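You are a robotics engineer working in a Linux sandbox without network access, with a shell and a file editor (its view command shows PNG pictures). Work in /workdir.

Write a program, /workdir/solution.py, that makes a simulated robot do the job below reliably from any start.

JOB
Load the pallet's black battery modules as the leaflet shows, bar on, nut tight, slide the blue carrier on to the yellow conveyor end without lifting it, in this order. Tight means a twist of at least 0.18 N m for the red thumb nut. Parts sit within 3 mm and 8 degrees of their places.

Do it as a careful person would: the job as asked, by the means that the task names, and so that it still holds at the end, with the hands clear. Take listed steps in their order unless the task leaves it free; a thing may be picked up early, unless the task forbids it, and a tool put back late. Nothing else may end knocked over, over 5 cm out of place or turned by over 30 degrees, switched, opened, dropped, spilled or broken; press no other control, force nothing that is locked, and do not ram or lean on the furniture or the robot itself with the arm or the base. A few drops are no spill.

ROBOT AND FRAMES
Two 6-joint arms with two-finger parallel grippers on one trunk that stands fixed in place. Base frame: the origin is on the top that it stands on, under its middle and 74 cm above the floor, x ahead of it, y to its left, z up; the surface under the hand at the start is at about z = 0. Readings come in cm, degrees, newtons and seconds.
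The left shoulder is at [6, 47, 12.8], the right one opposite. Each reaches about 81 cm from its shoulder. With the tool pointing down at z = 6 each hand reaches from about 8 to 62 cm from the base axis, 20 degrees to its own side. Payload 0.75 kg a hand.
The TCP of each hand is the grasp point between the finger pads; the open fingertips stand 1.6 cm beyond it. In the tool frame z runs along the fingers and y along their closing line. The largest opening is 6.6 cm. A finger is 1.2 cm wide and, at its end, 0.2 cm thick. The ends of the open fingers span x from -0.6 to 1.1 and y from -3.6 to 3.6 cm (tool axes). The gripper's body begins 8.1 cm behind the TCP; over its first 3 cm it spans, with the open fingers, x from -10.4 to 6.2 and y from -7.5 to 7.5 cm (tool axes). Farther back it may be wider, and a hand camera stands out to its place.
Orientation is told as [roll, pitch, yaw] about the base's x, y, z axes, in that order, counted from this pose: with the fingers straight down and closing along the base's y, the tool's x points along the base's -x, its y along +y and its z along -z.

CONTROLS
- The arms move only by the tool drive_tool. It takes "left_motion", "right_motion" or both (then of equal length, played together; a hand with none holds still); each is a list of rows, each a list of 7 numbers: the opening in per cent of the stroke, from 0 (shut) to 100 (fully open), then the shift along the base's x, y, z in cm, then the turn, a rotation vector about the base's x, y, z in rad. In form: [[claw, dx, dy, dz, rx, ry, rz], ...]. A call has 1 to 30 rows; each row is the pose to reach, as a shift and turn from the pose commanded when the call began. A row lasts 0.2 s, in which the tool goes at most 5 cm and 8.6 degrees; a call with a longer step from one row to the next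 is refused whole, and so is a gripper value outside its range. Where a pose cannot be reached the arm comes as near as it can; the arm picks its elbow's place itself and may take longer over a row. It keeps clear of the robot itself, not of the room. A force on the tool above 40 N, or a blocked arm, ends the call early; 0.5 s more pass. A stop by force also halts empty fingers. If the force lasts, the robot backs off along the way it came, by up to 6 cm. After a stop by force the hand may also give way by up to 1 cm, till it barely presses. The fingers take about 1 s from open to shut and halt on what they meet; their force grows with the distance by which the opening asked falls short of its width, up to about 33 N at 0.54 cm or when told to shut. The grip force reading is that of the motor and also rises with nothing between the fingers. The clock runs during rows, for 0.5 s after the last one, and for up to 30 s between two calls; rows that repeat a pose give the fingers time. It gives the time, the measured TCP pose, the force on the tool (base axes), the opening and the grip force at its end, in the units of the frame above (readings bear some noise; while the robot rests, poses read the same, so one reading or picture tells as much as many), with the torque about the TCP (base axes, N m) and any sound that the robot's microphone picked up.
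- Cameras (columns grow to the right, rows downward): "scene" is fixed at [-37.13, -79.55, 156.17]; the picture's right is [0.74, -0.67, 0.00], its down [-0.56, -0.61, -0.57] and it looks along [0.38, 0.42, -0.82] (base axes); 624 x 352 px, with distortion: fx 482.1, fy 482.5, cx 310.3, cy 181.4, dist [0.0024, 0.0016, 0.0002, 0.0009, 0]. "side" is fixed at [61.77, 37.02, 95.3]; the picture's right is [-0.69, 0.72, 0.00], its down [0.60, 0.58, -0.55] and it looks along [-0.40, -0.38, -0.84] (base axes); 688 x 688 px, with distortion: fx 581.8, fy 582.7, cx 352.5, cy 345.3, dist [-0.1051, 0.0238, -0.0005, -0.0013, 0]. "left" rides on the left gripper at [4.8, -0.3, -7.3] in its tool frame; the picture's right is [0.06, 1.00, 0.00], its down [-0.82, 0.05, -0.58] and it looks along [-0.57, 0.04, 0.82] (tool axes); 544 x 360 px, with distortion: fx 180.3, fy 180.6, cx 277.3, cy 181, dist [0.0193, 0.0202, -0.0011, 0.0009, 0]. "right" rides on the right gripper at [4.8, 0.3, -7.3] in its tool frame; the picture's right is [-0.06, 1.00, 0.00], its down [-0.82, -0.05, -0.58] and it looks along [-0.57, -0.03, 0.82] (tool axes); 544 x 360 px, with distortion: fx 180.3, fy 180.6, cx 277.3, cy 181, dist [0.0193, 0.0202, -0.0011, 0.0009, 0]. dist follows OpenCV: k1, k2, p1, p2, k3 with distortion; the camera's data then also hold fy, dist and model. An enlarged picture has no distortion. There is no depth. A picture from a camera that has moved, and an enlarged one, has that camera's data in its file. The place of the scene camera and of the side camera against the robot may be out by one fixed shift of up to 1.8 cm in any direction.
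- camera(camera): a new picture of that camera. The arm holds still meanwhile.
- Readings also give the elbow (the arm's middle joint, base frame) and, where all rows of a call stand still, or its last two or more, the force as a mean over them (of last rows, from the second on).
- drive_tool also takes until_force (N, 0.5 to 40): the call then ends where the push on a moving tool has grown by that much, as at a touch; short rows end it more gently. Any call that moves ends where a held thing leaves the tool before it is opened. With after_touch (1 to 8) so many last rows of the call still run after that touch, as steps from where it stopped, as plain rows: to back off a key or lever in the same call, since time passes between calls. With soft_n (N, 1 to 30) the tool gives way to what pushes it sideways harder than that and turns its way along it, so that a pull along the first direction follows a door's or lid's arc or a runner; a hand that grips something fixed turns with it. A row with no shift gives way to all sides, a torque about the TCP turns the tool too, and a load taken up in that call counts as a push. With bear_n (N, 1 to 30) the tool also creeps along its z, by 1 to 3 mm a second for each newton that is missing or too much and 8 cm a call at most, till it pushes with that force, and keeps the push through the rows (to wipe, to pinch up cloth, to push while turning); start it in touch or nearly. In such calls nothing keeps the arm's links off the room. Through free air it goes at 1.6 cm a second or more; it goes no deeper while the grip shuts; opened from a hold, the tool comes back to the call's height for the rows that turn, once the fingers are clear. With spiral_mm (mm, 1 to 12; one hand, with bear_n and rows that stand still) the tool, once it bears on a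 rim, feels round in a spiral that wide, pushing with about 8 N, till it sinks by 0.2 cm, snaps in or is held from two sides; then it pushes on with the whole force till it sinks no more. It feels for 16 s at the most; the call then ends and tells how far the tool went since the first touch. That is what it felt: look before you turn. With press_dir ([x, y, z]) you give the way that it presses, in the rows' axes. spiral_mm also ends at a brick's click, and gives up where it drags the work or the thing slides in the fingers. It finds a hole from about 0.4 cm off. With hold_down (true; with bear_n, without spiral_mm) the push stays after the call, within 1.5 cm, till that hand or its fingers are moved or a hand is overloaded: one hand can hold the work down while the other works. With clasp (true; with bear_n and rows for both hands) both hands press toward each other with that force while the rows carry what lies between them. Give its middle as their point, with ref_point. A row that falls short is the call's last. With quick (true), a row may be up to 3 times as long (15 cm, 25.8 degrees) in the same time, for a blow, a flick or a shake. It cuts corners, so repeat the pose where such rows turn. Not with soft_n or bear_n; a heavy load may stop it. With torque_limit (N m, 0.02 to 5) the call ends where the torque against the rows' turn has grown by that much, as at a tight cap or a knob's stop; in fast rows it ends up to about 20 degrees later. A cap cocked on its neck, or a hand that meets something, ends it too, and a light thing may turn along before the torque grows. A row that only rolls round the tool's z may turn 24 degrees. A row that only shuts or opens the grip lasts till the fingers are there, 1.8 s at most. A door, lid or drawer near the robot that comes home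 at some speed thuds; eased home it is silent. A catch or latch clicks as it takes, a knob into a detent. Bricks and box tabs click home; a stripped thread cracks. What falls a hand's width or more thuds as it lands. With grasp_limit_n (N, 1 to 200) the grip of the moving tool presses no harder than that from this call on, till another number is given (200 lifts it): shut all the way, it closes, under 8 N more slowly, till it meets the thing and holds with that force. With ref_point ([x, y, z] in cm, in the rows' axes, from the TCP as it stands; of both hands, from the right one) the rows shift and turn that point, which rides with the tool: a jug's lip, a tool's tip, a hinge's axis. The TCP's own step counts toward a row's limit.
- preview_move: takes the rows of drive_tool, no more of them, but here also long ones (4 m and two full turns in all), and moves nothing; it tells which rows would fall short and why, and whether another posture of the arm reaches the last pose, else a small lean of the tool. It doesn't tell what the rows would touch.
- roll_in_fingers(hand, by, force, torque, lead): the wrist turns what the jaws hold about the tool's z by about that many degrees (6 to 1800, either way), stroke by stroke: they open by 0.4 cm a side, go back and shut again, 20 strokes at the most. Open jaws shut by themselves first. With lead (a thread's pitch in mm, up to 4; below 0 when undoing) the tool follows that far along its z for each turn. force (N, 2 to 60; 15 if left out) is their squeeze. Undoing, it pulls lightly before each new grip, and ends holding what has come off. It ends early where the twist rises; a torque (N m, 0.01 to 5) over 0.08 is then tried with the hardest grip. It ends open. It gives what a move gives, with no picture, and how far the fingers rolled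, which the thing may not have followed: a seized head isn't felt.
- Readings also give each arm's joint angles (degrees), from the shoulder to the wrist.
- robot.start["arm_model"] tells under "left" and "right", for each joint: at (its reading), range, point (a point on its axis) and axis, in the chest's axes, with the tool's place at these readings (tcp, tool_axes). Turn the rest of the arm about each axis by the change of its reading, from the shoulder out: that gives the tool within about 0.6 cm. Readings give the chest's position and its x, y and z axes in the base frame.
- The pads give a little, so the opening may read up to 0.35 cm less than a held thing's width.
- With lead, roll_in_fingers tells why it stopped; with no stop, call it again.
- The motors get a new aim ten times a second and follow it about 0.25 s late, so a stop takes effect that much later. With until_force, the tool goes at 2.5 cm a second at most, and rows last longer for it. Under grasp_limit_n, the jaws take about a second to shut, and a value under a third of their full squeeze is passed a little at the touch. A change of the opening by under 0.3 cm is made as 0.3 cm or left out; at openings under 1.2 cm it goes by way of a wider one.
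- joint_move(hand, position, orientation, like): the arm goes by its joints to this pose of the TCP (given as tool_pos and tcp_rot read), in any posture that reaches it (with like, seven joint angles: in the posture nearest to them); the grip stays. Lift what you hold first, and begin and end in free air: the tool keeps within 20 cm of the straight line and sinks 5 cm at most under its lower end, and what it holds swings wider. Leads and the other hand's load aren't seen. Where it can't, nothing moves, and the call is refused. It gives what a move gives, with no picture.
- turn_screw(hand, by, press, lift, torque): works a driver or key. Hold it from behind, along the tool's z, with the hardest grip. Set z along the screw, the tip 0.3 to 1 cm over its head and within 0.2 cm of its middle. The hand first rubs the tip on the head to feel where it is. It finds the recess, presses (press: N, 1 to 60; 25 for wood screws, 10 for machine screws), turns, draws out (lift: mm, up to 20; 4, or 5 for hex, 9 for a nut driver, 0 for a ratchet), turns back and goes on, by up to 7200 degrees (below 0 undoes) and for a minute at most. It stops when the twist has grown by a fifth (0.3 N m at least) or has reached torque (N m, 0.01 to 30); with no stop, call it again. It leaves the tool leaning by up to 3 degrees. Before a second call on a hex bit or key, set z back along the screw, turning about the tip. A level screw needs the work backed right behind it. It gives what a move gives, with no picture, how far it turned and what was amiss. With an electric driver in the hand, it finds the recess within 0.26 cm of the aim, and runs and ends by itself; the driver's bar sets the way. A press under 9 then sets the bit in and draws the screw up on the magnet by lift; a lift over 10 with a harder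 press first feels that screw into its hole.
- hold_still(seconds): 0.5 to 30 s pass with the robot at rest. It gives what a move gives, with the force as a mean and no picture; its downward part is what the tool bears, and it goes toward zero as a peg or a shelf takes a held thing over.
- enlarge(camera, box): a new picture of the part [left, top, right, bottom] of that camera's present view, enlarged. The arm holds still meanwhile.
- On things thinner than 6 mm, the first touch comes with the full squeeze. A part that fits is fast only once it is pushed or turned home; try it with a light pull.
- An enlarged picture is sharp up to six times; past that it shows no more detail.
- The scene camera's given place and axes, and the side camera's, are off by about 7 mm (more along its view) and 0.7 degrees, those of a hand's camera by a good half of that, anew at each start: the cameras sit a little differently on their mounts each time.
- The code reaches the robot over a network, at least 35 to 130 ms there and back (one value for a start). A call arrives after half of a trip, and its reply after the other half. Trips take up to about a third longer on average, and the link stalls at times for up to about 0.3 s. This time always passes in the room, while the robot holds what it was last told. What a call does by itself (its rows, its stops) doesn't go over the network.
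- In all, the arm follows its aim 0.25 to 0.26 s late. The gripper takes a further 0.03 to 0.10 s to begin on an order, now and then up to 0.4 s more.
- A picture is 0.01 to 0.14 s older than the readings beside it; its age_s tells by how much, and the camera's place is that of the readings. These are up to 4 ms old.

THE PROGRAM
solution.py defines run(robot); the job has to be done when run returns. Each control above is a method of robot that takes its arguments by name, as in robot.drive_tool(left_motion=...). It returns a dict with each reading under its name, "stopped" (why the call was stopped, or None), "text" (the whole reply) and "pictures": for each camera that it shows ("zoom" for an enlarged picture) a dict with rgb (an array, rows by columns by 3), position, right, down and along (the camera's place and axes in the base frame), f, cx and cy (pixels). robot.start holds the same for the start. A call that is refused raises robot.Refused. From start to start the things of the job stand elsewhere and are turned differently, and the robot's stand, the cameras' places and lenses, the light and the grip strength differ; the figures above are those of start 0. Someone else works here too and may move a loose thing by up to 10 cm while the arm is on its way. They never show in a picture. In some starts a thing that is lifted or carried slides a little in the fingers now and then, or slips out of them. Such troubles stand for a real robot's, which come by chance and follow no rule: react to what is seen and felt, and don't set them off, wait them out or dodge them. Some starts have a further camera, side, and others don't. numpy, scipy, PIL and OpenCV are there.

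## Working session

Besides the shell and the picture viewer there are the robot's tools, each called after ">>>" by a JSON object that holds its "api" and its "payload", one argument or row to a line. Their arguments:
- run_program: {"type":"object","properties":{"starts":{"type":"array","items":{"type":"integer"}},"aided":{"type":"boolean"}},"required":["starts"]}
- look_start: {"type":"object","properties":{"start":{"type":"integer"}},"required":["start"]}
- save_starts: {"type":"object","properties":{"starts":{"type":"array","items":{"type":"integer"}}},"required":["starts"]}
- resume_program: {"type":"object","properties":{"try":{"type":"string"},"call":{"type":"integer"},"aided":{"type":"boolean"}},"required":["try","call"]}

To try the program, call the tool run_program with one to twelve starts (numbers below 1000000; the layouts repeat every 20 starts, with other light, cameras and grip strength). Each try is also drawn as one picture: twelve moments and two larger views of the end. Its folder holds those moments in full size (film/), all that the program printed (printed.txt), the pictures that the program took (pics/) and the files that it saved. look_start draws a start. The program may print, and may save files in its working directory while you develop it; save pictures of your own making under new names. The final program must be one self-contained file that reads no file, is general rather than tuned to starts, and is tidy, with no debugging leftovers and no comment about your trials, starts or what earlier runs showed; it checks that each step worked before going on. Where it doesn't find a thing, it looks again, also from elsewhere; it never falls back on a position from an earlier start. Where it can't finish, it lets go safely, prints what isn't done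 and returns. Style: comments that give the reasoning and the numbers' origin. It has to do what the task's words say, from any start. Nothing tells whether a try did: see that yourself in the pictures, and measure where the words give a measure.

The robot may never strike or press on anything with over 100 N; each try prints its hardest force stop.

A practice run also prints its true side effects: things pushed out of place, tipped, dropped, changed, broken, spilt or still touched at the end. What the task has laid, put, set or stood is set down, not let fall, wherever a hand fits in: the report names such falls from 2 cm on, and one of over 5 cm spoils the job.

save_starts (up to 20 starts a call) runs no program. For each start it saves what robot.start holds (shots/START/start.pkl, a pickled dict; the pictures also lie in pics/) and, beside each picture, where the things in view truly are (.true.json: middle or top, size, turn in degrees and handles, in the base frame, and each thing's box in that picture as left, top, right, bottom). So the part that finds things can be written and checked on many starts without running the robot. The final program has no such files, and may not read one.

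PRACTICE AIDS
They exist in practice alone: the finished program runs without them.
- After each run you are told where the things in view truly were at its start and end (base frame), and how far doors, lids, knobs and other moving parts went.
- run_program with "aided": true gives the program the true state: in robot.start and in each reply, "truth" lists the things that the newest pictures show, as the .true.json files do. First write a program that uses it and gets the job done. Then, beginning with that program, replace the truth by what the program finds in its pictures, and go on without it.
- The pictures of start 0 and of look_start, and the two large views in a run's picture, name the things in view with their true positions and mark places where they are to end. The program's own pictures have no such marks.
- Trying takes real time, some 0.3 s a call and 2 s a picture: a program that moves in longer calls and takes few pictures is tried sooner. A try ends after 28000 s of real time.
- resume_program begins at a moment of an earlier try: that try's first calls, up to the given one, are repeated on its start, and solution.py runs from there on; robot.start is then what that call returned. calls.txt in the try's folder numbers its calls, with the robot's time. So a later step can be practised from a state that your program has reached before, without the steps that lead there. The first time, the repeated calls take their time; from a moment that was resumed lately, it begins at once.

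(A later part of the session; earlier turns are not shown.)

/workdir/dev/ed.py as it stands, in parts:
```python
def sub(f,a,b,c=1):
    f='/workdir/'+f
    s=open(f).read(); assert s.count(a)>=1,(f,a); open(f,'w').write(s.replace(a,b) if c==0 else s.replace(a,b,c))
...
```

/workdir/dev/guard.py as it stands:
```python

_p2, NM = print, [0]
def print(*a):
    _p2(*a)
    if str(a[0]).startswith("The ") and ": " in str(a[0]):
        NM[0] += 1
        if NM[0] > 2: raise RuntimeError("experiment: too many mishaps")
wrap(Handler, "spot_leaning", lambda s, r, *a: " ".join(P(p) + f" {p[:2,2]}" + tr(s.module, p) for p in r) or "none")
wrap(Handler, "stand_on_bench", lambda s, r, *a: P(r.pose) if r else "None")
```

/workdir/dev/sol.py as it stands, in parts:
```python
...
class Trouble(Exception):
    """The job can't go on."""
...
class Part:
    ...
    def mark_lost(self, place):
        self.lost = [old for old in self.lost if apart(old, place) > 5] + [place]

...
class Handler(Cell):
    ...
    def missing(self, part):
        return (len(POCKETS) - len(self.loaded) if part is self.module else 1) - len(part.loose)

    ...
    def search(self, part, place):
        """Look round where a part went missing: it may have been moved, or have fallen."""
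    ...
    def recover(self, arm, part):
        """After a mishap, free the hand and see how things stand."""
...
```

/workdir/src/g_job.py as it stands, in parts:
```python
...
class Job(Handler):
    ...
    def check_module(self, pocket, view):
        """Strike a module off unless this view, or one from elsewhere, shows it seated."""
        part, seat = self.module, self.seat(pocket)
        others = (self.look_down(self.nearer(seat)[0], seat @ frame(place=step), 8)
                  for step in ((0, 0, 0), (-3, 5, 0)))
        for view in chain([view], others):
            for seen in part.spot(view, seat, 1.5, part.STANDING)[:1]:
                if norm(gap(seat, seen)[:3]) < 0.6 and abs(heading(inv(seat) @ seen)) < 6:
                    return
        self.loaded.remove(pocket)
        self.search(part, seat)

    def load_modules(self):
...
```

>>> {"api": "resume_program", "payload": {
  "try": "037_start200",
  "call": 198,
  "aided": true
}}

```text
start 200: the program ran to its end; ended at 379 s after 37 calls; force stops 0; side effects: none; picture: runs/042_start200/film.png
truly, at the start (base frame, cm): compact battery module middle [40.2, 34.3, 8.3], turned -109.0 degrees; compact battery module middle [40.0, 27.5, 8.3], turned -60.0 degrees; compact battery module middle [39.5, 20.8, 8.3], turned -128.0 degrees; compact battery module middle [39.2, 14.0, 8.3], turned -95.0 degrees; compact battery module middle [31.2, 34.6, 8.3], turned -78.0 degrees; compact battery module middle [30.9, 27.8, 8.3], turned -87.0 degrees; compact battery module middle [30.8, 21.1, 8.3], turned -109.0 degrees; compact battery module middle [30.6, 14.2, 8.3], turned -119.0 degrees; hold-down bar middle [42.7, -28.5, 5.5], turned -83.0 degrees; red thumb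 nut middle [44.7, -44.9, 5.7], turned -83.0 degrees; blue carrier middle [27.5, -10.2, 10.4], turned -90.0 degrees; conveyor roller middle [27.5, -24.3, 3.0], turned to 0.0 degrees (shut 0.0, open 360.0); shallow cardboard tray middle [35.3, 24.3, 5.0], turned -92.0 degrees; conveyor roller middle [27.5, -29.3, 3.0], turned to 0.0 degrees (shut 0.0, open 360.0); quarter pallet middle [35.3, 24.3, 1.8], turned -92.0 degrees; conveyor roller middle [27.5, -34.4, 3.0], turned to 0.0 degrees (shut 0.0, open 360.0)
truly, at the end (base frame, cm): compact battery module middle [40.2, 34.3, 8.3], turned -109.0 degrees; compact battery module middle [23.6, -13.4, 9.7], turned -90.0 degrees; compact battery module middle [31.6, -0.3, 9.7], turned -90.0 degrees; compact battery module middle [31.6, -13.3, 9.7], turned -90.0 degrees; compact battery module middle [24.4, -8.5, 11.3], turned -70.0 degrees; compact battery module middle [23.6, -20.0, 9.7], turned -90.0 degrees; compact battery module middle [31.6, -6.8, 9.7], turned -90.0 degrees; compact battery module middle [31.6, -20.0, 9.7], turned -90.0 degrees; hold-down bar middle [42.7, -28.5, 5.5], turned -83.0 degrees; red thumb nut middle [44.7, -44.9, 5.7], turned -83.0 degrees; blue carrier middle [27.5, -10.1, 10.4], turned -90.0 degrees; conveyor roller middle [27.5, -39.4, 3.0], turned to 0.0 degrees (shut 0.0, open 360.0); conveyor roller middle [27.5, -44.5, 3.0], turned to 0.0 degrees (shut 0.0, open 360.0); conveyor roller middle [27.5, -34.4, 3.0], turned to 0.0 degrees (shut 0.0, open 360.0); conveyor roller middle [27.5, -49.5, 3.0], turned to 0.0 degrees (shut 0.0, open 360.0); conveyor roller middle [27.5, -29.3, 3.0], turned to 0.0 degrees (shut 0.0, open 360.0)
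truly, parts that move: conveyor roller turns from 0 (shut) to 360 (open) degrees: 0 at the start, 0 to 0 on the way, 0 at the end; conveyor roller turns from 0 (shut) to 360 (open) degrees: 0 at the start, 0 to 0 on the way, 0 at the end; conveyor roller turns from 0 (shut) to 360 (open) degrees: 0 at the start, 0 to 0 on the way, 0 at the end; conveyor roller turns from 0 (shut) to 360 (open) degrees: 0 at the start, 0 to 0 on the way, 0 at the end; conveyor roller turns from 0 (shut) to 360 (open) degrees: 0 at the start, 0 to 0 on the way, 0 at the end; conveyor roller turns from 0 (shut) to 360 (open) degrees: 0 at the start, 0 to 0 on the way, 0 at the end; conveyor roller turns from 0 (shut) to 360 (open) degrees: 8.6 at the start, 8.6 to 8.6 on the way, 8.6 at the end
Stopped: it slipped out of the fingers. Not done: loading the modules, putting the bar on, tightening the nut, sliding the carrier.
```

```bash
cd /workdir && sed -n '/stand_on\|spot_leaning/,$p' runs/042_start200/log.txt | grep -v refine | tail -22 | cut -c1-300; tail -14 runs/042_start200/calls.txt | cut -c1-250; ls runs/042_start200/pics | tail -4
```

```text
[ 17] move r t=342 to [24.36 -9.42 29.83] h-0.0 t0.0 err [ 0.01  0.01 -0.25] 0.5deg F[-3.2 -7.  -4.4] w6.6
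[ 18] note module 42/0.58 32/0.44 53/0.74 41/0.57 53/0.74 44/0.61 45/0.62 36/0.50
[ 19] move r t=345 to [12.58 -0.39 32.21] h-0.0 t24.0 err [-0.01  0.05 -0.26] 0.7deg F[ 0.6 -8.6 -6.1] w6.6
[ 21] move r t=348 to [ 13.16 -10.97  29.83] h90.0 t0.0 err [ 0.04  0.1  -0.24] 0.3deg F[1.  5.9 2.8] w6.6
[ 23] move r t=352 to [ 23.07 -21.42  29.83] h-0.0 t0.0 err [ 0.06 -0.06 -0.  ] 0.2deg F[2.8 4.3 3. ] w6.6
[ 25] move r t=356 to [ 37.16 -13.7   30.32] h90.0 t6.0 err [ 0.07  0.05 -0.21] 0.5deg F[-6.  -5.2 -5.3] w6.6
[ 26] spot_leaning [24.71 -9.19 14.11] h6.8 t19.4 [ 0.17 -0.29]| err [-0.1  -0.15 -0.15] trueyaw 7 tilt 20
[ 26] find 5 views:
        [24.28 -8.05 10.39] h-148.0 t71.3
[ 26] groove 0.00
[ 26] groove 0.02
[ 27] move r t=364 to [25.01 -9.6  17.78] h116.2 t1.9 err [-0.04 -0.23 -0.39] 0.3deg F[0.9 1.4 2.6] w5.5
[ 29] move r t=365 to [24.26 -8.29 13.46] h116.1 t1.3 err [-0.17  0.18  0.16] 0.2deg F[0.9 1.2 1.6] w5.5
[ 30] move r t=366 to [24.26 -8.29 13.46] h116.1 t1.3 err [ 0.08  0.02 -0.01] 0.2deg F[1.6 4.9 0.7] w5.5
[ 31] grip r 3.7 -> 4.5 f26.2
[ 32] STOPPED drive_tool stopped in row 5 (right hand): the held thing left the tool; the commanded pose is now the measured one
[ 32] PRINT Stopped: it slipped out of the fingers. Not done: loading the modules, putting the bar on, tightening the nut, sliding the carrier.
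[ 33] grip l 6.6 -> 6.6 f0.1
[ 34] grip r 4.6 -> 4.6 f0.0
[ 35] move r t=374 to [24.48 -8.23 25.14] h115.6 t1.2 err [0.   0.   0.01] 0.1deg F[-0.8 -2.  -1.5] w4.6
[ 36] renew_command r unsure False slack [-0.03  0.34 -0.1   0.12  0.1  -0.  ]
[ 37] move r t=379 to [ 24.98 -40.99  27.  ] h-0.0 t0.0 err [-0.01  0.06  0.11] 0.4deg F[2.9 1.9 2.3] w4.6
222 352.3 s enlarge
223 356.0 s drive_tool
224 356.1 s enlarge
225 363.5 s drive_tool
226 363.6 s enlarge
227 365.3 s drive_tool
228 366.4 s drive_tool
229 367.8 s drive_tool
230 369.9 s drive_tool
231 371.2 s drive_tool
232 372.6 s drive_tool
233 373.7 s drive_tool
234 374.5 s joint_move
235 379.0 s drive_tool
263_zoom.json
263_zoom.png
265_zoom.json
265_zoom.png
```

View /workdir/runs/042_start200/film.png

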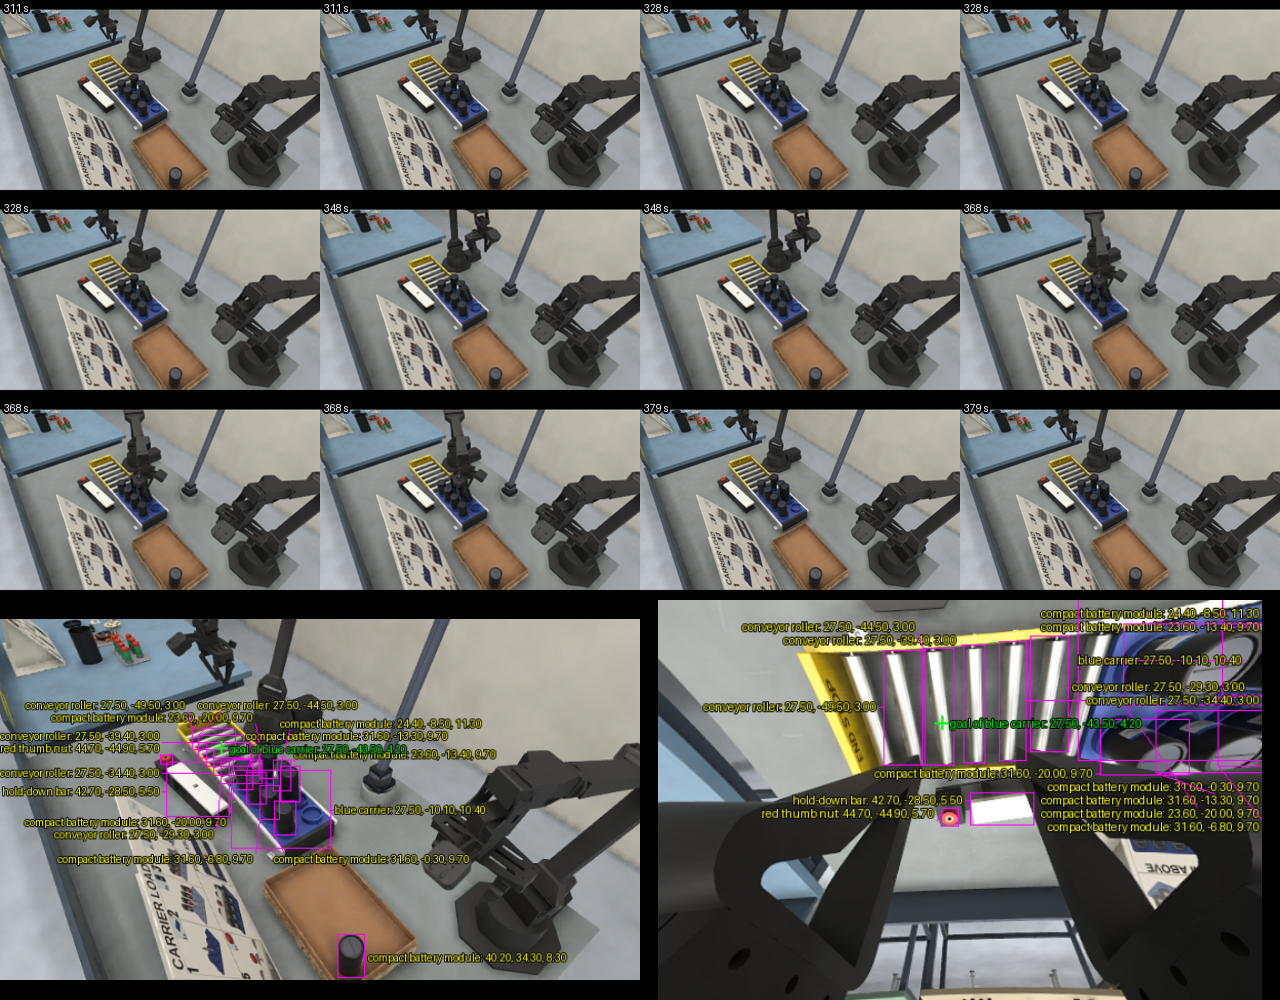

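```bash
cd /workdir && cat > /tmp/e.py <<'EOF'
import sys; sys.path.insert(0,'dev')
from ed import *
sub('src/g_job.py','''        self.search(part, seat)
''','''        part.mark_lost(seat)
''')
EOF
python3 /tmp/e.py
cat > dev/exp_t.py <<'EOF'

_lm = Job.load_modules
def t(s):
    for k in range(3):
        try:
            s.recover(s.right, s.module); break
        except Mishap as e: print(f"The module: {e}.")
    if s.missing(s.module) > 0: raise Trouble("experiment: still missing")
    _lm(s)
Job.load_modules = t
EOF
./build.sh dev/shim.py dev/state.py dev/exp_t.py dev/guard.py
```

```text
(no output)
```

>>> {"api": "resume_program", "payload": {
  "try": "042_start200",
  "call": 230,
  "aided": true
}}

```text
start 200: the program ran to its end; ended at 656 s after 190 calls; force stops 0; side effects: none; picture: runs/043_start200/film.png
truly, at the start (base frame, cm): compact battery module middle [40.2, 34.3, 8.3], turned -109.0 degrees; compact battery module middle [40.0, 27.5, 8.3], turned -60.0 degrees; compact battery module middle [39.5, 20.8, 8.3], turned -128.0 degrees; compact battery module middle [39.2, 14.0, 8.3], turned -95.0 degrees; compact battery module middle [31.2, 34.6, 8.3], turned -78.0 degrees; compact battery module middle [30.9, 27.8, 8.3], turned -87.0 degrees; compact battery module middle [30.8, 21.1, 8.3], turned -109.0 degrees; compact battery module middle [30.6, 14.2, 8.3], turned -119.0 degrees; hold-down bar middle [42.7, -28.5, 5.5], turned -83.0 degrees; red thumb nut middle [44.7, -44.9, 5.7], turned -83.0 degrees; blue carrier middle [27.5, -10.2, 10.4], turned -90.0 degrees; conveyor roller middle [27.5, -24.3, 3.0], turned to 0.0 degrees (shut 0.0, open 360.0); shallow cardboard tray middle [35.3, 24.3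, 5.0], turned -92.0 degrees; conveyor roller middle [27.5, -29.3, 3.0], turned to 0.0 degrees (shut 0.0, open 360.0); quarter pallet middle [35.3, 24.3, 1.8], turned -92.0 degrees; conveyor roller middle [27.5, -34.4, 3.0], turned to 0.0 degrees (shut 0.0, open 360.0)
truly, at the end (base frame, cm): compact battery module middle [23.7, -33.7, 9.7], turned -90.0 degrees; compact battery module middle [23.7, -46.9, 9.7], turned -90.0 degrees; compact battery module middle [31.6, -33.8, 9.7], turned -90.0 degrees; compact battery module middle [31.6, -46.9, 9.7], turned -90.0 degrees; compact battery module middle [23.6, -40.3, 9.7], turned -90.0 degrees; compact battery module middle [23.6, -53.6, 9.7], turned -90.0 degrees; compact battery module middle [31.6, -40.4, 9.7], turned -90.0 degrees; compact battery module middle [31.6, -53.5, 9.7], turned -90.0 degrees; hold-down bar middle [27.6, -43.6, 14.5], turned -90.0 degrees; red thumb nut middle [27.6, -43.6, 15.7], turned -123.0 degrees; blue carrier middle [27.6, -43.6, 10.4], turned -90.0 degrees; conveyor roller middle [27.5, -39.4, 3.0], turned to 791.4 degrees (shut 0.0, open 360.0); conveyor roller middle [27.5, -44.5, 3.0], turned to 559.9 degrees (shut 0.0, open 360.0); conveyor roller middle [27.5, -34.4, 3.0], turned to 1022.5 degrees (shut 0.0, open 360.0); conveyor roller middle [27.5, -49.5, 3.0], turned to 328.8 degrees (shut 0.0, open 360.0); conveyor roller middle [27.5, -29.3, 3.0], turned to 1203.9 degrees (shut 0.0, open 360.0)
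truly, parts that move: conveyor roller turns from 0 (shut) to 360 (open) degrees: 0 at the start, 0 to 0 on the way, 0 at the end; conveyor roller turns from 0 (shut) to 360 (open) degrees: 0 at the start, 0 to 1203.9 on the way, 1203.9 at the end; conveyor roller turns from 0 (shut) to 360 (open) degrees: 0 at the start, 0 to 1022.6 on the way, 1022.5 at the end; conveyor roller turns from 0 (shut) to 360 (open) degrees: 0 at the start, 0 to 791.5 on the way, 791.4 at the end; conveyor roller turns from 0 (shut) to 360 (open) degrees: 0 at the start, 0 to 559.9 on the way, 559.9 at the end; conveyor roller turns from 0 (shut) to 360 (open) degrees: 0 at the start, 0 to 328.9 on the way, 328.8 at the end; conveyor roller turns from 0 (shut) to 360 (open) degrees: -5.5 at the start, -8.7 to -1.2 on the way, -1.2 at the end; conveyor roller turns from 0 (shut) to 360 (open) degrees: -7.6 at the start, -7.6 to -2.8 on the way, -2.8 at the end
The nut is down on the bar, and tight with 0.29 N m.
The carrier stands on the yellow end, against the stop.
```

```bash
cd /workdir && grep -v "refine\|^$" runs/043_start200/log.txt | cut -c1-220 | sed -n '1,200p'
```

```text
[  1] grip l 5.5 -> 5.5 f0.1
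[  2]    text: heard: thud
[  2] grip r 5.5 -> 5.5 f0.1
[  3] move r t=375 to [ 14.05 -13.21  25.57] h114.6 t18.6 err [ 0.   -0.05  0.04] 0.1deg F[0.6 5.1 1.4] w6.6
[  4] renew_command r unsure False slack [-0.06  0.54 -0.06  0.01 -0.2  -0.04]
[  5] move r t=380 to [ 13.52 -13.48  29.83] h-0.0 t0.0 err [ 0.03  0.03 -0.1 ] 0.4deg F[0.9 5.5 3.1] w6.6
[  6] note module 72/1.00 72/1.00 40/0.56 33/0.46 38/0.53 34/0.47 35/0.49 23/0.32
        [ 14.33 -13.54   8.6 ] h8.0 t0.0| err [ 0.13  0.06 -0.  ] trueyaw 9 tilt 0
[  7] move r t=384 to [ 14.58 -13.71  12.3 ] h-34.0 t0.0 err [-0.06 -0.13 -0.16] 0.4deg F[0.4 0.9 2.4] w5.5
[  8] note module 72/1.00 72/1.00 23/0.32 19/0.26 16/0.89 15/0.83 18/0.40 34/0.47
        [ 14.29 -13.57   8.73] h8.0 t0.0| err [0.09 0.03 0.13] trueyaw 9 tilt 0
[  9] move r t=386 to [ 14.53 -13.74   7.73] h-34.0 t0.0 err [0.07 0.02 0.02] 0.5deg F[-0.3  1.1  2.3] w5.5
[ 10] grip r 3.7 -> 4.51 f26.8
[ 11] move r t=390 to [23.83 -7.22 23.5 ] h-42.2 t0.5 err [-0.01  0.01 -0.08] 0.2deg F[-4.1 -5.8 -5.1] w4.51
[ 12] see_held module 58/0.92 54/0.84 14/0.25 60/0.94 54/0.84 [23.6  -6.85 24.58] h-0.2 t1.5 inhand [ 0.37  0.08 -1.16] d[ 0.02  0.15 -0.18] [-1.6 -0.1 -0. ] | err [0.19 0.02 0.18] trueyaw 0 tilt 0
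[ 13] move r t=392 to [23.72 -7.37 16.  ] h-42.2 t2.1 err [ 0.04 -0.08 -0.01] 0.2deg F[0.7 1.2 0.6] w4.51
[ 14] see_held module 60/1.00 58/0.97 22/0.31 60/1.00 58/0.97 [23.62 -7.04 17.09] h-0.3 t1.9 inhand [ 0.33  0.11 -1.12] d[-0.04  0.03  0.04] [ 1.6  0.5 -0. ] | err [ 0.1  -0.01  0.09] trueyaw 0 tilt 2
[ 14] see_carrier 66/0.30 204/0.95 27/0.13 [ 27.66 -10.13   7.05] h-0.2 t0.2| err [ 0.16 -0.03 -0.05] trueyaw 0 tilt 0
[ 15] move r t=393 to [23.84 -7.15 15.14] h-42.1 t0.5 err [ 0.03  0.04 -0.21] 0.2deg F[ 3.   6.7 -0.3] w4.51
[ 16] move r t=395 to [23.84 -7.15 12.62] h-42.1 t0.5 err [-0.08 -0.03  0.39] 0.3deg F[ 0.4  1.8 13.2] w4.51
[ 17] see_held module 66/1.00 65/0.98 18/0.31 66/1.00 65/0.98 [23.58 -6.77 14.12] h-0.2 t0.3 inhand [ 0.32  0.12 -1.1 ] d[-0.01  0.    0.01] [ 0.1 -0.2  0. ] | err [ 0.1  -0.06  0.12] trueyaw 0 tilt 1
[ 18] move r t=396 to [23.74 -7.07 13.02] h-42.1 t0.4 err [ 0.02 -0.1  -0.01] 0.1deg F[ 0.5 -1.1  8.5] w4.51
[ 19] grip r 5.5 -> 5.5 f0.0
[ 20] move r t=399 to [23.71 -7.12 16.65] h-42.2 t0.7 err [-0.04 -0.09 -0.43] 0.5deg F[ 0.2 -2.3 -2.8] w5.5
[ 21] move r t=402 to [ 24.98 -40.99  27.  ] h-0.0 t0.0 err [-0.23 -0.09  0.2 ] 0.3deg F[-0.8  0.  -2.8] w5.5
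[ 22] move l t=403 to [24.48 41.31 27.08] h0.0 t0.2 err [-0.04  0.    0.01] 0.2deg F[ 1.  -0.5  0.3] w5.5
[ 23] renew_command l unsure False slack [-0.01  0.38 -0.02  0.12  0.1  -0.08]
[ 24] move l t=407 to [40.35 34.04 16.3 ] h-61.0 t0.0 err [-0.12  0.1  -0.35] 0.7deg F[1.  0.  2.6] w5.5
[ 25] note module 28/0.39 29/0.40 20/0.28 22/0.31 28/0.39 24/0.33 29/0.40 27/0.38
        [40.52 34.06 12.72] h-19.0 t0.0| err [ 0.32 -0.24  0.12] trueyaw -19 tilt 0
[ 26] move l t=409 to [40.67 33.8  11.72] h-61.0 t0.0 err [0.03 0.07 0.05] 0.4deg F[0.6 0.3 1.6] w5.5
[ 27] grip l 3.7 -> 4.5 f26.7
[ 28] move l t=414 to [23.93 -0.34 16.5 ] h-41.9 t0.2 err [-0.03 -0.02 -0.28] 0.2deg F[-3.3  7.4 -3.6] w4.5
[ 29] see_held module 63/0.94 61/0.91 18/0.26 68/0.99 69/1.00 [23.65 -0.2  17.29] h-0.3 t0.2 inhand [ 0.33 -0.06 -1.07] d[ 0.08 -0.01 -0.12] [ 0.  -0.1  0. ] | err [ 0.06 -0.1   0.09] trueyaw 0 tilt 0
[ 30] move l t=416 to [23.99 -0.39 16.08] h-41.9 t0.2 err [-0.12 -0.04 -0.03] 0.2deg F[-0.2 -2.2  0.4] w4.5
[ 31] see_held module 62/1.00 61/0.98 14/0.21 62/1.00 61/0.98 [23.63 -0.28 17.11] h-0.3 t0.5 inhand [ 0.34 -0.07 -1.07] d[ 0.01 -0.01 -0.01] [-0.3  0.2 -0. ] | err [ 0.04 -0.15  0.11] trueyaw 0 tilt 0
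[ 31] see_carrier 76/0.85 76/0.85 23/0.26 [ 27.55 -10.19   7.09] h-0.3 t0.0| err [ 0.05 -0.19 -0.01] trueyaw 0 tilt 0
[ 32] move l t=417 to [23.9  -0.44 15.21] h-42.0 t0.3 err [-0.09  0.05 -0.2 ] 0.7deg F[ 2.8 -7.2  0.3] w4.5
[ 33] move l t=418 to [23.9  -0.44 15.21] h-42.0 t0.3 err [ 0.02  0.02 -0.16] 0.2deg F[ 2.6 -7.2  0.4] w4.5
[ 34] move l t=420 to [23.9  -0.44 12.69] h-42.0 t0.3 err [ 0.08 -0.06  0.37] 0.7deg F[ 1.4 -4.7 11.6] w4.5
[ 35] see_held module 66/0.99 66/0.99 19/0.27 66/0.99 66/0.99 [23.76 -0.36 14.08] h-0.6 t0.7 inhand [ 0.31 -0.06 -1.07] d[-0.04  0.    0.  ] [0.3 0.6 0. ] | err [ 0.13 -0.1   0.08] trueyaw 0 tilt 0
[ 36] move l t=421 to [24.04 -0.54 13.01] h-42.2 t1.0 err [-0.05  0.02  0.05] 0.0deg F[-0.1 -0.1 10.3] w4.5
[ 37] grip l 5.5 -> 5.5 f0.0
[ 38] move l t=425 to [23.93 -0.55 17.06] h-42.2 t1.0 err [ 0.03 -0.01 -0.26] 0.2deg F[-1.   5.  -1.9] w5.5
[ 39] move l t=429 to [24.98 41.01 27.  ] h-0.0 t0.0 err [-0.01 -0.18  0.2 ] 0.5deg F[ 2.4 -1.6  2.4] w5.5
[ 40] move r t=431 to [ 27.26 -10.46  29.83] h-0.3 t0.0 err [ 0.2  -0.19 -0.44] 0.5deg F[-3.5 -6.1 -4.1] w6.6
[ 41] find_again 203/0.88 151/0.75 167/0.81 [ 27.68 -10.35   7.05] h-0.3 t0.0| err [ 0.18 -0.15 -0.05] trueyaw 0 tilt 0
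[ 41] check_module 40/0.80 30/0.60 28/0.44 21/0.33 47/1.00 47/1.00 0 True
[ 41] check_module 72/1.00 72/1.00 31/0.43 29/0.40 72/1.00 72/1.00 1 True
[ 41] check_module 72/1.00 72/1.00 30/0.42 24/0.33 72/1.00 72/1.00 2 True
[ 42] move r t=434 to [21.91 -2.1  32.21] h-0.3 t24.0 err [-0.02  0.03 -0.21] 0.6deg F[ 0.  -3.8 -2.7] w6.6
[ 43] check_module 71/0.99 69/0.96 71/0.99 69/0.96 3 True
[ 43] check_module 72/1.00 72/1.00 22/0.31 72/1.00 72/1.00 4 True
[ 43] check_module 72/1.00 72/1.00 25/0.35 72/1.00 72/1.00 5 True
[ 43] check_module 72/1.00 72/1.00 17/0.24 72/1.00 72/1.00 6 True
[ 43] check_module 72/1.00 72/1.00 17/0.24 72/1.00 72/1.00 7 True
[ 44] move r t=437 to [ 33.69 -30.99  32.  ] h30.0 t15.0 err [-0.19 -0.08 -0.01] 0.2deg F[3.7 2.4 2.5] w6.6
[ 46] move r t=439 to [ 40.72 -29.21  29.83] h6.0 t0.0 err [ 0.07  0.02 -0.44] 0.5deg F[-5.9 -2.5 -4.2] w6.6
[ 47] note bar 61/0.34 53/0.71 52/0.70 6/0.25 54/0.70 54/0.70 5/0.23 66/0.37
        [ 42.74 -28.74   5.88] h6.4 t0.0| err [ 0.04 -0.24 -0.12] trueyaw 7 tilt 0
[ 48] move r t=444 to [ 42.7  -28.44   9.58] h96.4 t0.0 err [-0.03 -0.1  -0.21] 0.7deg F[1.5 0.3 2.1] w5.89
[ 49] note bar 24/0.26 28/0.30 27/0.29 23/0.24 23/0.24 22/0.24 22/0.24 23/0.24
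        [ 42.56 -28.79   5.9 ] h6.5 t0.0| err [-0.14 -0.29 -0.1 ] trueyaw 7 tilt 0
[ 50] move r t=446 to [ 42.53 -28.49   6.1 ] h96.5 t0.0 err [-0.21  0.14 -0.08] 0.5deg F[1.7 1.8 2.2] w5.89
[ 51] move r t=447 to [ 42.53 -28.49   6.1 ] h96.5 t0.0 err [ 0.01 -0.   -0.07] 0.2deg F[-4.4 -2.2 -1.1] w5.89
[ 52] grip r 4.1 -> 4.94 f28.0
[ 53] move r t=452 to [22.49 -9.55 19.42] h89.7 t0.2 err [ 0.27 -0.21 -0.32] 0.3deg F[-1.5 -5.2 -3.6] w4.94
[ 54] see_held bar 123/1.00 123/1.00 48/1.00 64/0.49 65/0.49 123/1.00 123/1.00 48/1.00 [ 22.75 -10.03  18.95] h-0.2 t0.4 inhand [0.25 0.1  0.17] d[-0.05  0.09  0.04] [0.2 0.1 0. ] | err [ 0.05 -0.13  0.05] trueyaw 0 tilt
[ 55] see_stud 38/1.00 True [ 27.59 -10.33   7.05] h-0.3 t0.0| err [ 0.09 -0.13 -0.05] trueyaw 0 tilt 0
[ 56] move r t=454 to [ 27.69 -10.08  19.16] h89.8 t0.1 err [-0.24  0.14 -0.04] 0.3deg F[-2.6 -4.6 -3.7] w4.94
[ 57] move r t=455 to [ 27.69 -10.08  18.36] h89.8 t0.1 err [-0.04  0.15 -0.07] 0.0deg F[2.3 4.6 1.2] w4.94
[ 58] move r t=456 to [ 27.69 -10.08  18.36] h89.8 t0.1 err [ 0.04 -0.01 -0.08] 0.2deg F[ 2.6  5.3 -0.5] w4.94
[ 59] move r t=458 to [ 27.69 -10.08  14.9 ] h89.8 t0.1 err [-0.08 -0.04  0.26] 0.3deg F[-0.6 -0.4  9.2] w4.94
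[ 60] see_held bar 120/0.98 113/0.92 42/0.88 74/0.58 74/0.58 120/0.98 112/0.91 42/0.88 [ 27.6  -10.42  15.04] h-0.6 t0.2 inhand [0.28 0.11 0.15] d[ 0.03  0.01 -0.03] [-0.1  0.   0. ] | err [-0.   -0.22  0.04] trueyaw 0 t
[ 61] move r t=460 to [ 27.72 -10.14  15.19] h89.5 t0.2 err [-0.11  0.02 -0.02] 0.1deg F[-1.7 -0.3  9.9] w4.94
[ 62] grip r 5.9 -> 5.92 f0.0
[ 63] move r t=463 to [ 27.62 -10.16  17.84] h89.4 t0.3 err [-0.03 -0.03 -0.42] 0.5deg F[-0.3  0.3 -3.5] w5.92
[ 64] move r t=466 to [ 36.89 -38.71  32.  ] h15.0 t15.0 err [-0.28  0.04  0.  ] 0.2deg F[ 0.5 -0.1 -1.8] w5.92
[ 66] move r t=468 to [ 42.01 -45.52  29.83] h-0.0 t0.0 err [ 0.15 -0.11 -0.27] 0.6deg F[-5.4 -0.3 -3.7] w6.6
[ 67] note nut 41/0.57 35/0.49 30/0.42 25/0.35 19/0.29 17/0.24 27/0.38 24/0.33
        [ 44.52 -45.18   6.3 ] h0.0 t0.0| err [-0.18 -0.28 -0.1 ] trueyaw 7 tilt 0
[ 68] move r t=472 to [ 44.52 -45.18  10.  ] h40.0 t0.0 err [-0.16  0.01 -0.34] 0.7deg F[1.8 0.3 2.3] w4.39
[ 69] note nut 16/0.22 15/0.21 15/0.21 13/0.18 14/0.19 72/1.00 72/1.00 10/0.14
        [ 44.38 -45.08   6.28] h0.0 t0.0| err [-0.32 -0.18 -0.12] trueyaw 7 tilt 0
[ 70] move r t=473 to [ 44.38 -45.08   6.88] h40.0 t0.0 err [-0.02  0.07  0.07] 0.4deg F[1.4 0.1 2.1] w4.39
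[ 71] grip r 2.1 -> 2.88 f32.3
[ 72] move r t=479 to [28.96 -9.12 20.36] h39.3 t0.2 err [ 0.01  0.02 -0.35] 0.3deg F[-3.7 -5.6 -3.1] w2.88
[ 73] see_held nut 69/0.96 68/0.94 11/0.17 69/0.96 68/0.94 [28.89 -9.   19.5 ] h-0.4 t0.8 inhand [0.   0.14 0.54] d[-0.03  0.2  -0.13] [ 0.4  0.4 -0. ] | err [ 0.09 -0.11  0.1 ] trueyaw 6 tilt 1
[ 74] see_stud 48/1.00 True [ 27.57 -10.25   7.05] h-0.3 t0.0| err [ 0.07 -0.05 -0.05] trueyaw 0 tilt 0
[ 75] move r t=481 to [ 27.65 -10.36  19.23] h39.3 t0.4 err [-0.03 -0.01 -0.02] 0.4deg F[4.  5.1 2.4] w2.88
[ 76] move r t=482 to [ 27.65 -10.36  18.88] h39.3 t0.4 err [0.03 0.01 0.04] 0.2deg F[2.6 5.4 1.8] w2.88
[ 77] move r t=483 to [ 27.65 -10.36  17.43] h39.3 t0.4 err [-0.01 -0.02  0.29] 0.6deg F[1.7 4.2 7.9] w2.88
[ 78] see_held nut 72/1.00 72/1.00 8/0.40 72/1.00 72/1.00 [ 27.58 -10.28  17.21] h-0.4 t0.4 inhand [0.   0.14 0.53] d[-0.    0.   -0.01] [0.3 0.9 0. ] | err [ 0.08 -0.08  0.11] trueyaw 6 tilt 0
[ 79] roll 128 t=485 wrist 150 F[-0.3  2.5  6.5] T0.0 w2.88
[ 80] move r t=486 to [ 27.59 -10.4   17.67] h-87.7 t0.9 err [-0. -0. -0.] 0.4deg F[2.1 4.2 6.2] w2.86
[ 81] grip r 4.5 -> 4.47 f0.1
[ 82] move r t=489 to [ 27.57 -10.44  18.63] h-88.1 t0.9 err [-0.1  -0.1  -0.37] 0.3deg F[-0.5  0.1 -3.1] w4.47
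[ 83] roll -299 t=493 wrist -150 F[1.2 2.5 0.5] T0.03 w4.47
[ 84] see_nut 67/0.93 67/0.93 15/0.21 67/0.93 67/0.93 [ 27.68 -10.34  17.19] h-0.4 t0.0| err [ 0.18 -0.24  0.09] trueyaw 238 tilt 0
[ 85] move r t=494 to [ 27.68 -10.34  17.79] h-149.2 t0.0 err [-0.19 -0.14 -0.43] 0.5deg F[0.8 0.9 2.8] w4.47
[ 86] move r t=495 to [ 27.68 -10.34  17.79] h-149.2 t0.0 err [-0.07 -0.21 -0.49] 0.9deg F[-2.4 -5.2 -3.1] w4.47
[ 87] move r t=496 to [ 27.68 -10.34  17.79] h-149.2 t0.0 err [ 0.03 -0.05 -0.23] 0.4deg F[-0.3  1.2 -1.1] w4.47
[ 88] grip r 2.1 -> 2.9 f26.1
[ 89] move r t=499 to [ 27.67 -10.3   17.25] h-149.5 t0.3 err [-0.01  0.05  0.33] 0.6deg F[2.1 4.5 8.8] w2.9
[ 90] roll 299 t=502 wrist 150 F[0.1 1.5 2.3] T0.0 w2.9
[ 91] move r t=503 to [ 27.56 -10.33  17.48] h-87.7 t0.2 err [-0. -0. -0.] 0.2deg F[0.5 4.2 3.7] w2.9
[ 92] grip r 4.5 -> 4.49 f0.1
[ 93] move r t=506 to [ 27.56 -10.36  18.47] h-87.6 t0.3 err [ 0.07 -0.02 -0.19] 0.1deg F[-0.2 -0.7 -2.5] w4.49
[ 94] roll -299 t=509 wrist -150 F[ 1.   2.6 -1.1] T0.02 w4.49
[ 95] see_nut 66/0.92 66/0.92 12/0.17 66/0.92 66/0.92 [ 27.67 -10.48  17.06] h-0.4 t0.0| err [ 0.17 -0.28  0.06] trueyaw -60 tilt 0
[ 96] move r t=510 to [ 27.67 -10.48  17.66] h-148.7 t0.0 err [-0.03 -0.18 -0.32] 0.3deg F[3.6 5.4 0.8] w4.49
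[ 97] move r t=512 to [ 27.67 -10.48  17.66] h-148.7 t0.0 err [-0.06 -0.18 -0.22] 0.4deg F[-2.6 -3.  -3.2] w4.49
[ 98] move r t=512 to [ 27.67 -10.48  17.66] h-148.7 t0.0 err [-0.05 -0.01 -0.09] 0.2deg F[-1.1 -2.5 -0.3] w4.49
[ 99] grip r 2.1 -> 2.9 f26.4
[100] move r t=515 to [ 27.57 -10.44  17.47] h-148.4 t0.1 err [-0.01  0.02  0.08] 0.4deg F[ 1.7  2.5 13.8] w2.9
[101] roll 300 t=519 wrist 150 F[0.4 0.9 5.5] T0.04 w2.9
[102] move r t=520 to [ 27.56 -10.48  17.47] h-87.7 t0.2 err [ 0.    0.02 -0.01] 0.2deg F[ 1.8  2.7 13.7] w2.9
[103] grip r 4.5 -> 4.49 f0.1
[104] move r t=522 to [ 27.48 -10.57  18.15] h-87.7 t0.3 err [-0.09 -0.09 -0.43] 0.4deg F[ 0.  -0.2 -3.1] w4.49
[105] roll -299 t=526 wrist -150 F[ 1.1  1.6 -1.8] T0.01 w4.49
[106] see_nut 67/0.93 67/0.93 13/0.18 67/0.93 67/0.93 [ 27.71 -10.5   17.  ] h-0.4 t0.0| err [ 0.21 -0.3   0.1 ] trueyaw 0 tilt 0
[107] move r t=527 to [ 27.71 -10.5   17.6 ] h-148.7 t0.0 err [-0.04 -0.23 -0.33] 0.5deg F[3.4 5.4 1.3] w4.49
[108] move r t=528 to [ 27.71 -10.5   17.6 ] h-148.7 t0.0 err [-0.05 -0.28 -0.28] 0.2deg F[-2.8 -5.  -1.8] w4.49
[109] move r t=530 to [ 27.71 -10.5   17.6 ] h-148.7 t0.0 err [-0.06  0.06  0.  ] 0.3deg F[-3.  -4.7 -2.1] w4.49
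[110] grip r 2.1 -> 2.9 f26.4
[111] move r t=532 to [ 27.63 -10.39  17.5 ] h-148.7 t0.3 err [-0.01 -0.    0.08] 0.0deg F[ 1.8  1.2 11. ] w2.9
[112] roll 300 t=536 wrist 150 F[0.8 1.8 4.4] T0.05 w2.9
[113] move r t=537 to [ 27.56 -10.4   17.48] h-87.7 t0.5 err [ 0.  0. -0.] 0.2deg F[ 1.1  2.8 15.3] w2.9
[114] grip r 4.5 -> 4.49 f0.0
[115] move r t=539 to [ 27.51 -10.49  18.18] h-87.9 t0.7 err [-0.02  0.   -0.26] 0.3deg F[-0.4 -1.  -3.1] w4.49
[116] roll -299 t=543 wrist -150 F[ 0.2  0.6 -0.5] T0.0 w4.49
[117] see_nut 69/0.96 68/0.94 11/0.15 69/0.96 68/0.94 [ 27.68 -10.47  16.88] h-0.4 t0.0| err [ 0.18 -0.27  0.08] trueyaw 61 tilt 0
[118] move r t=544 to [ 27.68 -10.47  17.48] h-148.8 t0.0 err [-0.19 -0.21 -0.26] 0.1deg F[3.5 5.3 1.1] w4.49
[119] move r t=545 to [ 27.68 -10.47  17.48] h-148.8 t0.0 err [-0.11 -0.3  -0.26] 0.2deg F[-3.5 -4.3 -2.3] w4.49
[120] move r t=546 to [ 27.68 -10.47  17.48] h-148.8 t0.0 err [0.02 0.04 0.09] 0.2deg F[-3.1 -5.  -2.8] w4.49
[121] grip r 2.1 -> 2.9 f26.5
[122] move r t=549 to [ 27.64 -10.43  17.49] h-148.7 t0.1 err [-0.01  0.07  0.08] 0.1deg F[-0.8  0.7 11.2] w2.9
[123] roll 300 t=552 wrist 150 F[-1.4  0.9  6. ] T0.06 w2.9
[124] move r t=553 to [ 27.6  -10.25  17.47] h-87.9 t0.6 err [ 0.    0.01 -0.  ] 0.3deg F[ 1.1  1.2 12.9] w2.9
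[125] grip r 4.5 -> 4.49 f0.1
[126] move r t=556 to [ 27.56 -10.25  18.17] h-88.1 t0.6 err [-0.14 -0.13 -0.54] 0.4deg F[ 0.6 -0.1 -2.6] w4.49
[127] roll -300 t=560 wrist -150 F[1.7 2.8 0.1] T0.02 w4.49
[128] see_nut 72/1.00 72/1.00 15/0.21 72/1.00 72/1.00 [ 27.68 -10.31  16.78] h-0.4 t0.0| err [ 0.18 -0.21  0.08] trueyaw 122 tilt 0
[129] move r t=561 to [ 27.68 -10.31  17.38] h-148.6 t0.0 err [-0.13 -0.25 -0.35] 0.4deg F[2.7 6.  2.5] w4.49
[130] move r t=562 to [ 27.68 -10.31  17.38] h-148.6 t0.0 err [-0.14 -0.21 -0.39] 0.3deg F[-0.1 -0.7  0.8] w4.49
[131] move r t=563 to [ 27.68 -10.31  17.38] h-148.6 t0.0 err [ 0.04 -0.08 -0.16] 0.2deg F[-2.7 -3.8 -2.4] w4.49
[132] grip r 2.1 -> 2.9 f26.5
[133] move r t=565 to [ 27.66 -10.31  17.03] h-148.7 t0.4 err [-0.    0.03  0.1 ] 0.1deg F[-0.7  2.2 12.5] w2.9
[134] roll 300 t=569 wrist 150 F[0.6 0.2 4.1] T0.01 w2.9
[135] move r t=570 to [ 27.59 -10.23  17.04] h-87.7 t0.7 err [ 0.    0.01 -0.  ] 0.3deg F[ 2.3  2.7 14.5] w2.9
[136] grip r 4.5 -> 4.49 f0.1
[137] move r t=573 to [ 27.52 -10.36  17.77] h-88.1 t0.9 err [-0.04  0.01 -0.37] 0.4deg F[ 0.  -0.5 -3. ] w4.49
[138] roll -300 t=576 wrist -150 F[2.3 4.1 0.8] T0.03 w4.49
[139] see_nut 72/1.00 72/1.00 13/0.18 72/1.00 72/1.00 [ 27.69 -10.38  16.66] h-0.4 t0.0| err [ 0.09 -0.28  0.06] trueyaw 182 tilt 0
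[140] move r t=577 to [ 27.69 -10.38  17.26] h-148.8 t0.0 err [-0.27 -0.26 -0.46] 0.3deg F[ 2.9  3.2 -0.4] w4.49
[141] move r t=578 to [ 27.69 -10.38  17.26] h-148.8 t0.0 err [-0.22 -0.18 -0.13] 0.2deg F[-3.  -5.6 -1.7] w4.49
[142] move r t=580 to [ 27.69 -10.38  17.26] h-148.8 t0.0 err [-0.1  -0.02  0.01] 0.1deg F[-1.9 -4.7 -1.2] w4.49
[143] grip r 2.1 -> 2.88 f32.8
[144] move r t=582 to [ 27.6  -10.37  17.19] h-148.8 t0.3 err [-0.01  0.05  0.09] 0.1deg F[-1.   1.3 11.4] w2.88
[145] roll 300 t=586 wrist 150 F[-2.3  2.1 13.3] T0.03 w2.88
[146] move r t=587 to [ 27.59 -10.25  17.18] h-87.7 t0.5 err [-0.    0.01 -0.  ] 0.3deg F[-0.6  2.2 14. ] w2.88
[147] grip r 4.5 -> 4.49 f0.0
[148] move r t=590 to [ 27.64 -10.33  17.78] h-87.9 t0.7 err [ 0.03 -0.05 -0.36] 0.2deg F[-0.7 -0.3 -3. ] w4.49
[149] roll -299 t=593 wrist -150 F[3.1 3.  0.5] T0.01 w4.49
[150] see_nut 72/1.00 72/1.00 13/0.18 72/1.00 72/1.00 [ 27.69 -10.28  16.54] h-0.4 t0.0| err [ 0.09 -0.28  0.04] trueyaw 243 tilt 0
[151] move r t=595 to [ 27.69 -10.28  17.14] h-149.0 t0.0 err [-0.12 -0.28 -0.36] 0.2deg F[2.5 5.4 1.3] w4.49
[152] move r t=596 to [ 27.69 -10.28  17.14] h-149.0 t0.0 err [-0.2  -0.19 -0.13] 0.3deg F[-2.9 -5.4 -2.4] w4.49
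[153] move r t=597 to [ 27.69 -10.28  17.14] h-149.0 t0.0 err [-0.08 -0.02  0.03] 0.2deg F[-3.7 -4.8 -1.9] w4.49
[154] grip r 2.1 -> 2.9 f26.8
[155] move r t=599 to [ 27.59 -10.26  17.08] h-149.0 t0.1 err [-0.    0.03  0.1 ] 0.1deg F[-1.1  1.3 12.5] w2.9
[156] STOPPED drive_tool stopped in row 15 (right hand): the torque grew by the amount asked; the commanded pose is now the measured one
[156] roll 300 t=603 wrist 106 F[-1.2 -1.5 -1.9] T-0.16 w2.9
[157] roll 5 t=604 wrist 111 F[-1.2  0.2 -1. ] T0.18 w2.9
[158] roll 5 t=605 wrist 116 F[2.2 3.  1.8] T0.24 w2.9
[159] roll 5 t=606 wrist 121 F[ 1.6  0.3 -0.7] T0.22 w2.9
[160] roll 5 t=607 wrist 126 F[ 0.  -0.5 -1.7] T0.21 w2.88
[161] roll 5 t=608 wrist 131 F[ 0.9  0.8 -2.3] T0.18 w2.83
[162] roll 5 t=609 wrist 136 F[-0.1 -1.  -1.7] T0.32 w2.81
[163] roll 5 t=610 wrist 141 F[ 0.7  0.5 -2.6] T0.33 w2.81
[164] move r t=611 to [ 27.56 -10.24  17.07] h-76.9 t0.4 err [0.01 0.   0.01] 0.0deg F[-1.5 -1.6 -6.6] w2.81
[165] grip r 4.5 -> 4.39 f0.1
[166] move r t=614 to [ 27.59 -10.23  18.08] h-76.1 t0.3 err [0.06 0.13 0.1 ] 0.8deg F[-0.3 -0.4 -3.5] w4.39
[167] see_nut 72/1.00 72/1.00 9/0.13 72/1.00 72/1.00 [ 27.75 -10.32  16.43] h-0.4 t0.0| err [ 0.15 -0.12  0.03] trueyaw -33 tilt 0
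[167] PRINT The nut is down on the bar, and tight with 0.29 N m.
[168] grip r 4.5 -> 4.39 f0.0
[169] move r t=617 to [ 27.63 -10.1   22.27] h-75.3 t0.1 err [ 0.11  0.04 -0.03] 0.2deg F[-1.3 -1.6 -3.1] w4.39
[170] roll -138 t=619 wrist 0 F[-1.  -2.1 -1.9] T0.02 w4.39
[171] move r t=620 to [ 27.54 -10.13  22.99] h62.0 t0.9 err [0.01 0.01 0.03] 0.2deg F[-1.6 -3.3 -2.1] w6.6
[172] renew_command r unsure False slack [ 0.1  -0.38  0.45 -0.06 -0.2   0.16]
[173] move r t=624 to [ 25.7  -44.26  29.83] h-0.3 t0.0 err [-0.27 -0.28  0.12] 0.2deg F[-0.1  0.8 -2.9] w6.6
[174] find_end  [ 27.36 -43.78   7.05] h-0.3 t0.0
[175] move r t=627 to [ 27.79 -10.52  29.83] h-0.3 t0.0 err [-0.02  0.   -0.37] 0.5deg F[-3.8 -5.5 -4.6] w6.6
[176] follow_nut 72/1.00 72/1.00 28/0.58 23/0.50 [ 27.67 -10.25   7.05] h-0.3 t0.0| err [ 0.07 -0.05 -0.05] trueyaw 0 tilt 0
[177] move r t=631 to [ 27.63 -16.85  18.83] h89.7 t0.0 err [-0.01 -0.01 -0.45] 0.5deg F[ 0.2 -1.2  0.6] w6.6
[178] see_nut 72/1.00 71/0.99 11/0.15 72/1.00 71/0.99 [ 27.54 -10.3   16.43] h-0.3 t0.0| err [-0.06 -0.1   0.03] trueyaw -33 tilt 0
[179] move r t=633 to [ 27.5  -16.9   15.78] h89.7 t0.0 err [-0.1   0.03  0.07] 0.3deg F[0.1 0.5 2. ] w6.6
[180] grip r 4.1 -> 4.94 f27.5
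[182] move r t=643 to [ 27.35 -49.35  15.71] h89.7 t0.5 err [-0.03  0.2   0.  ] 0.4deg F[-8.9  1.5  2.2] w4.94
[183] move r t=645 to [ 27.34 -51.15  15.71] h89.7 t0.5 err [-0.    0.77 -0.01] 1.3deg F[-8.8 12.4  5.8] w4.94
[184] grip r 6.6 -> 6.6 f0.1
```

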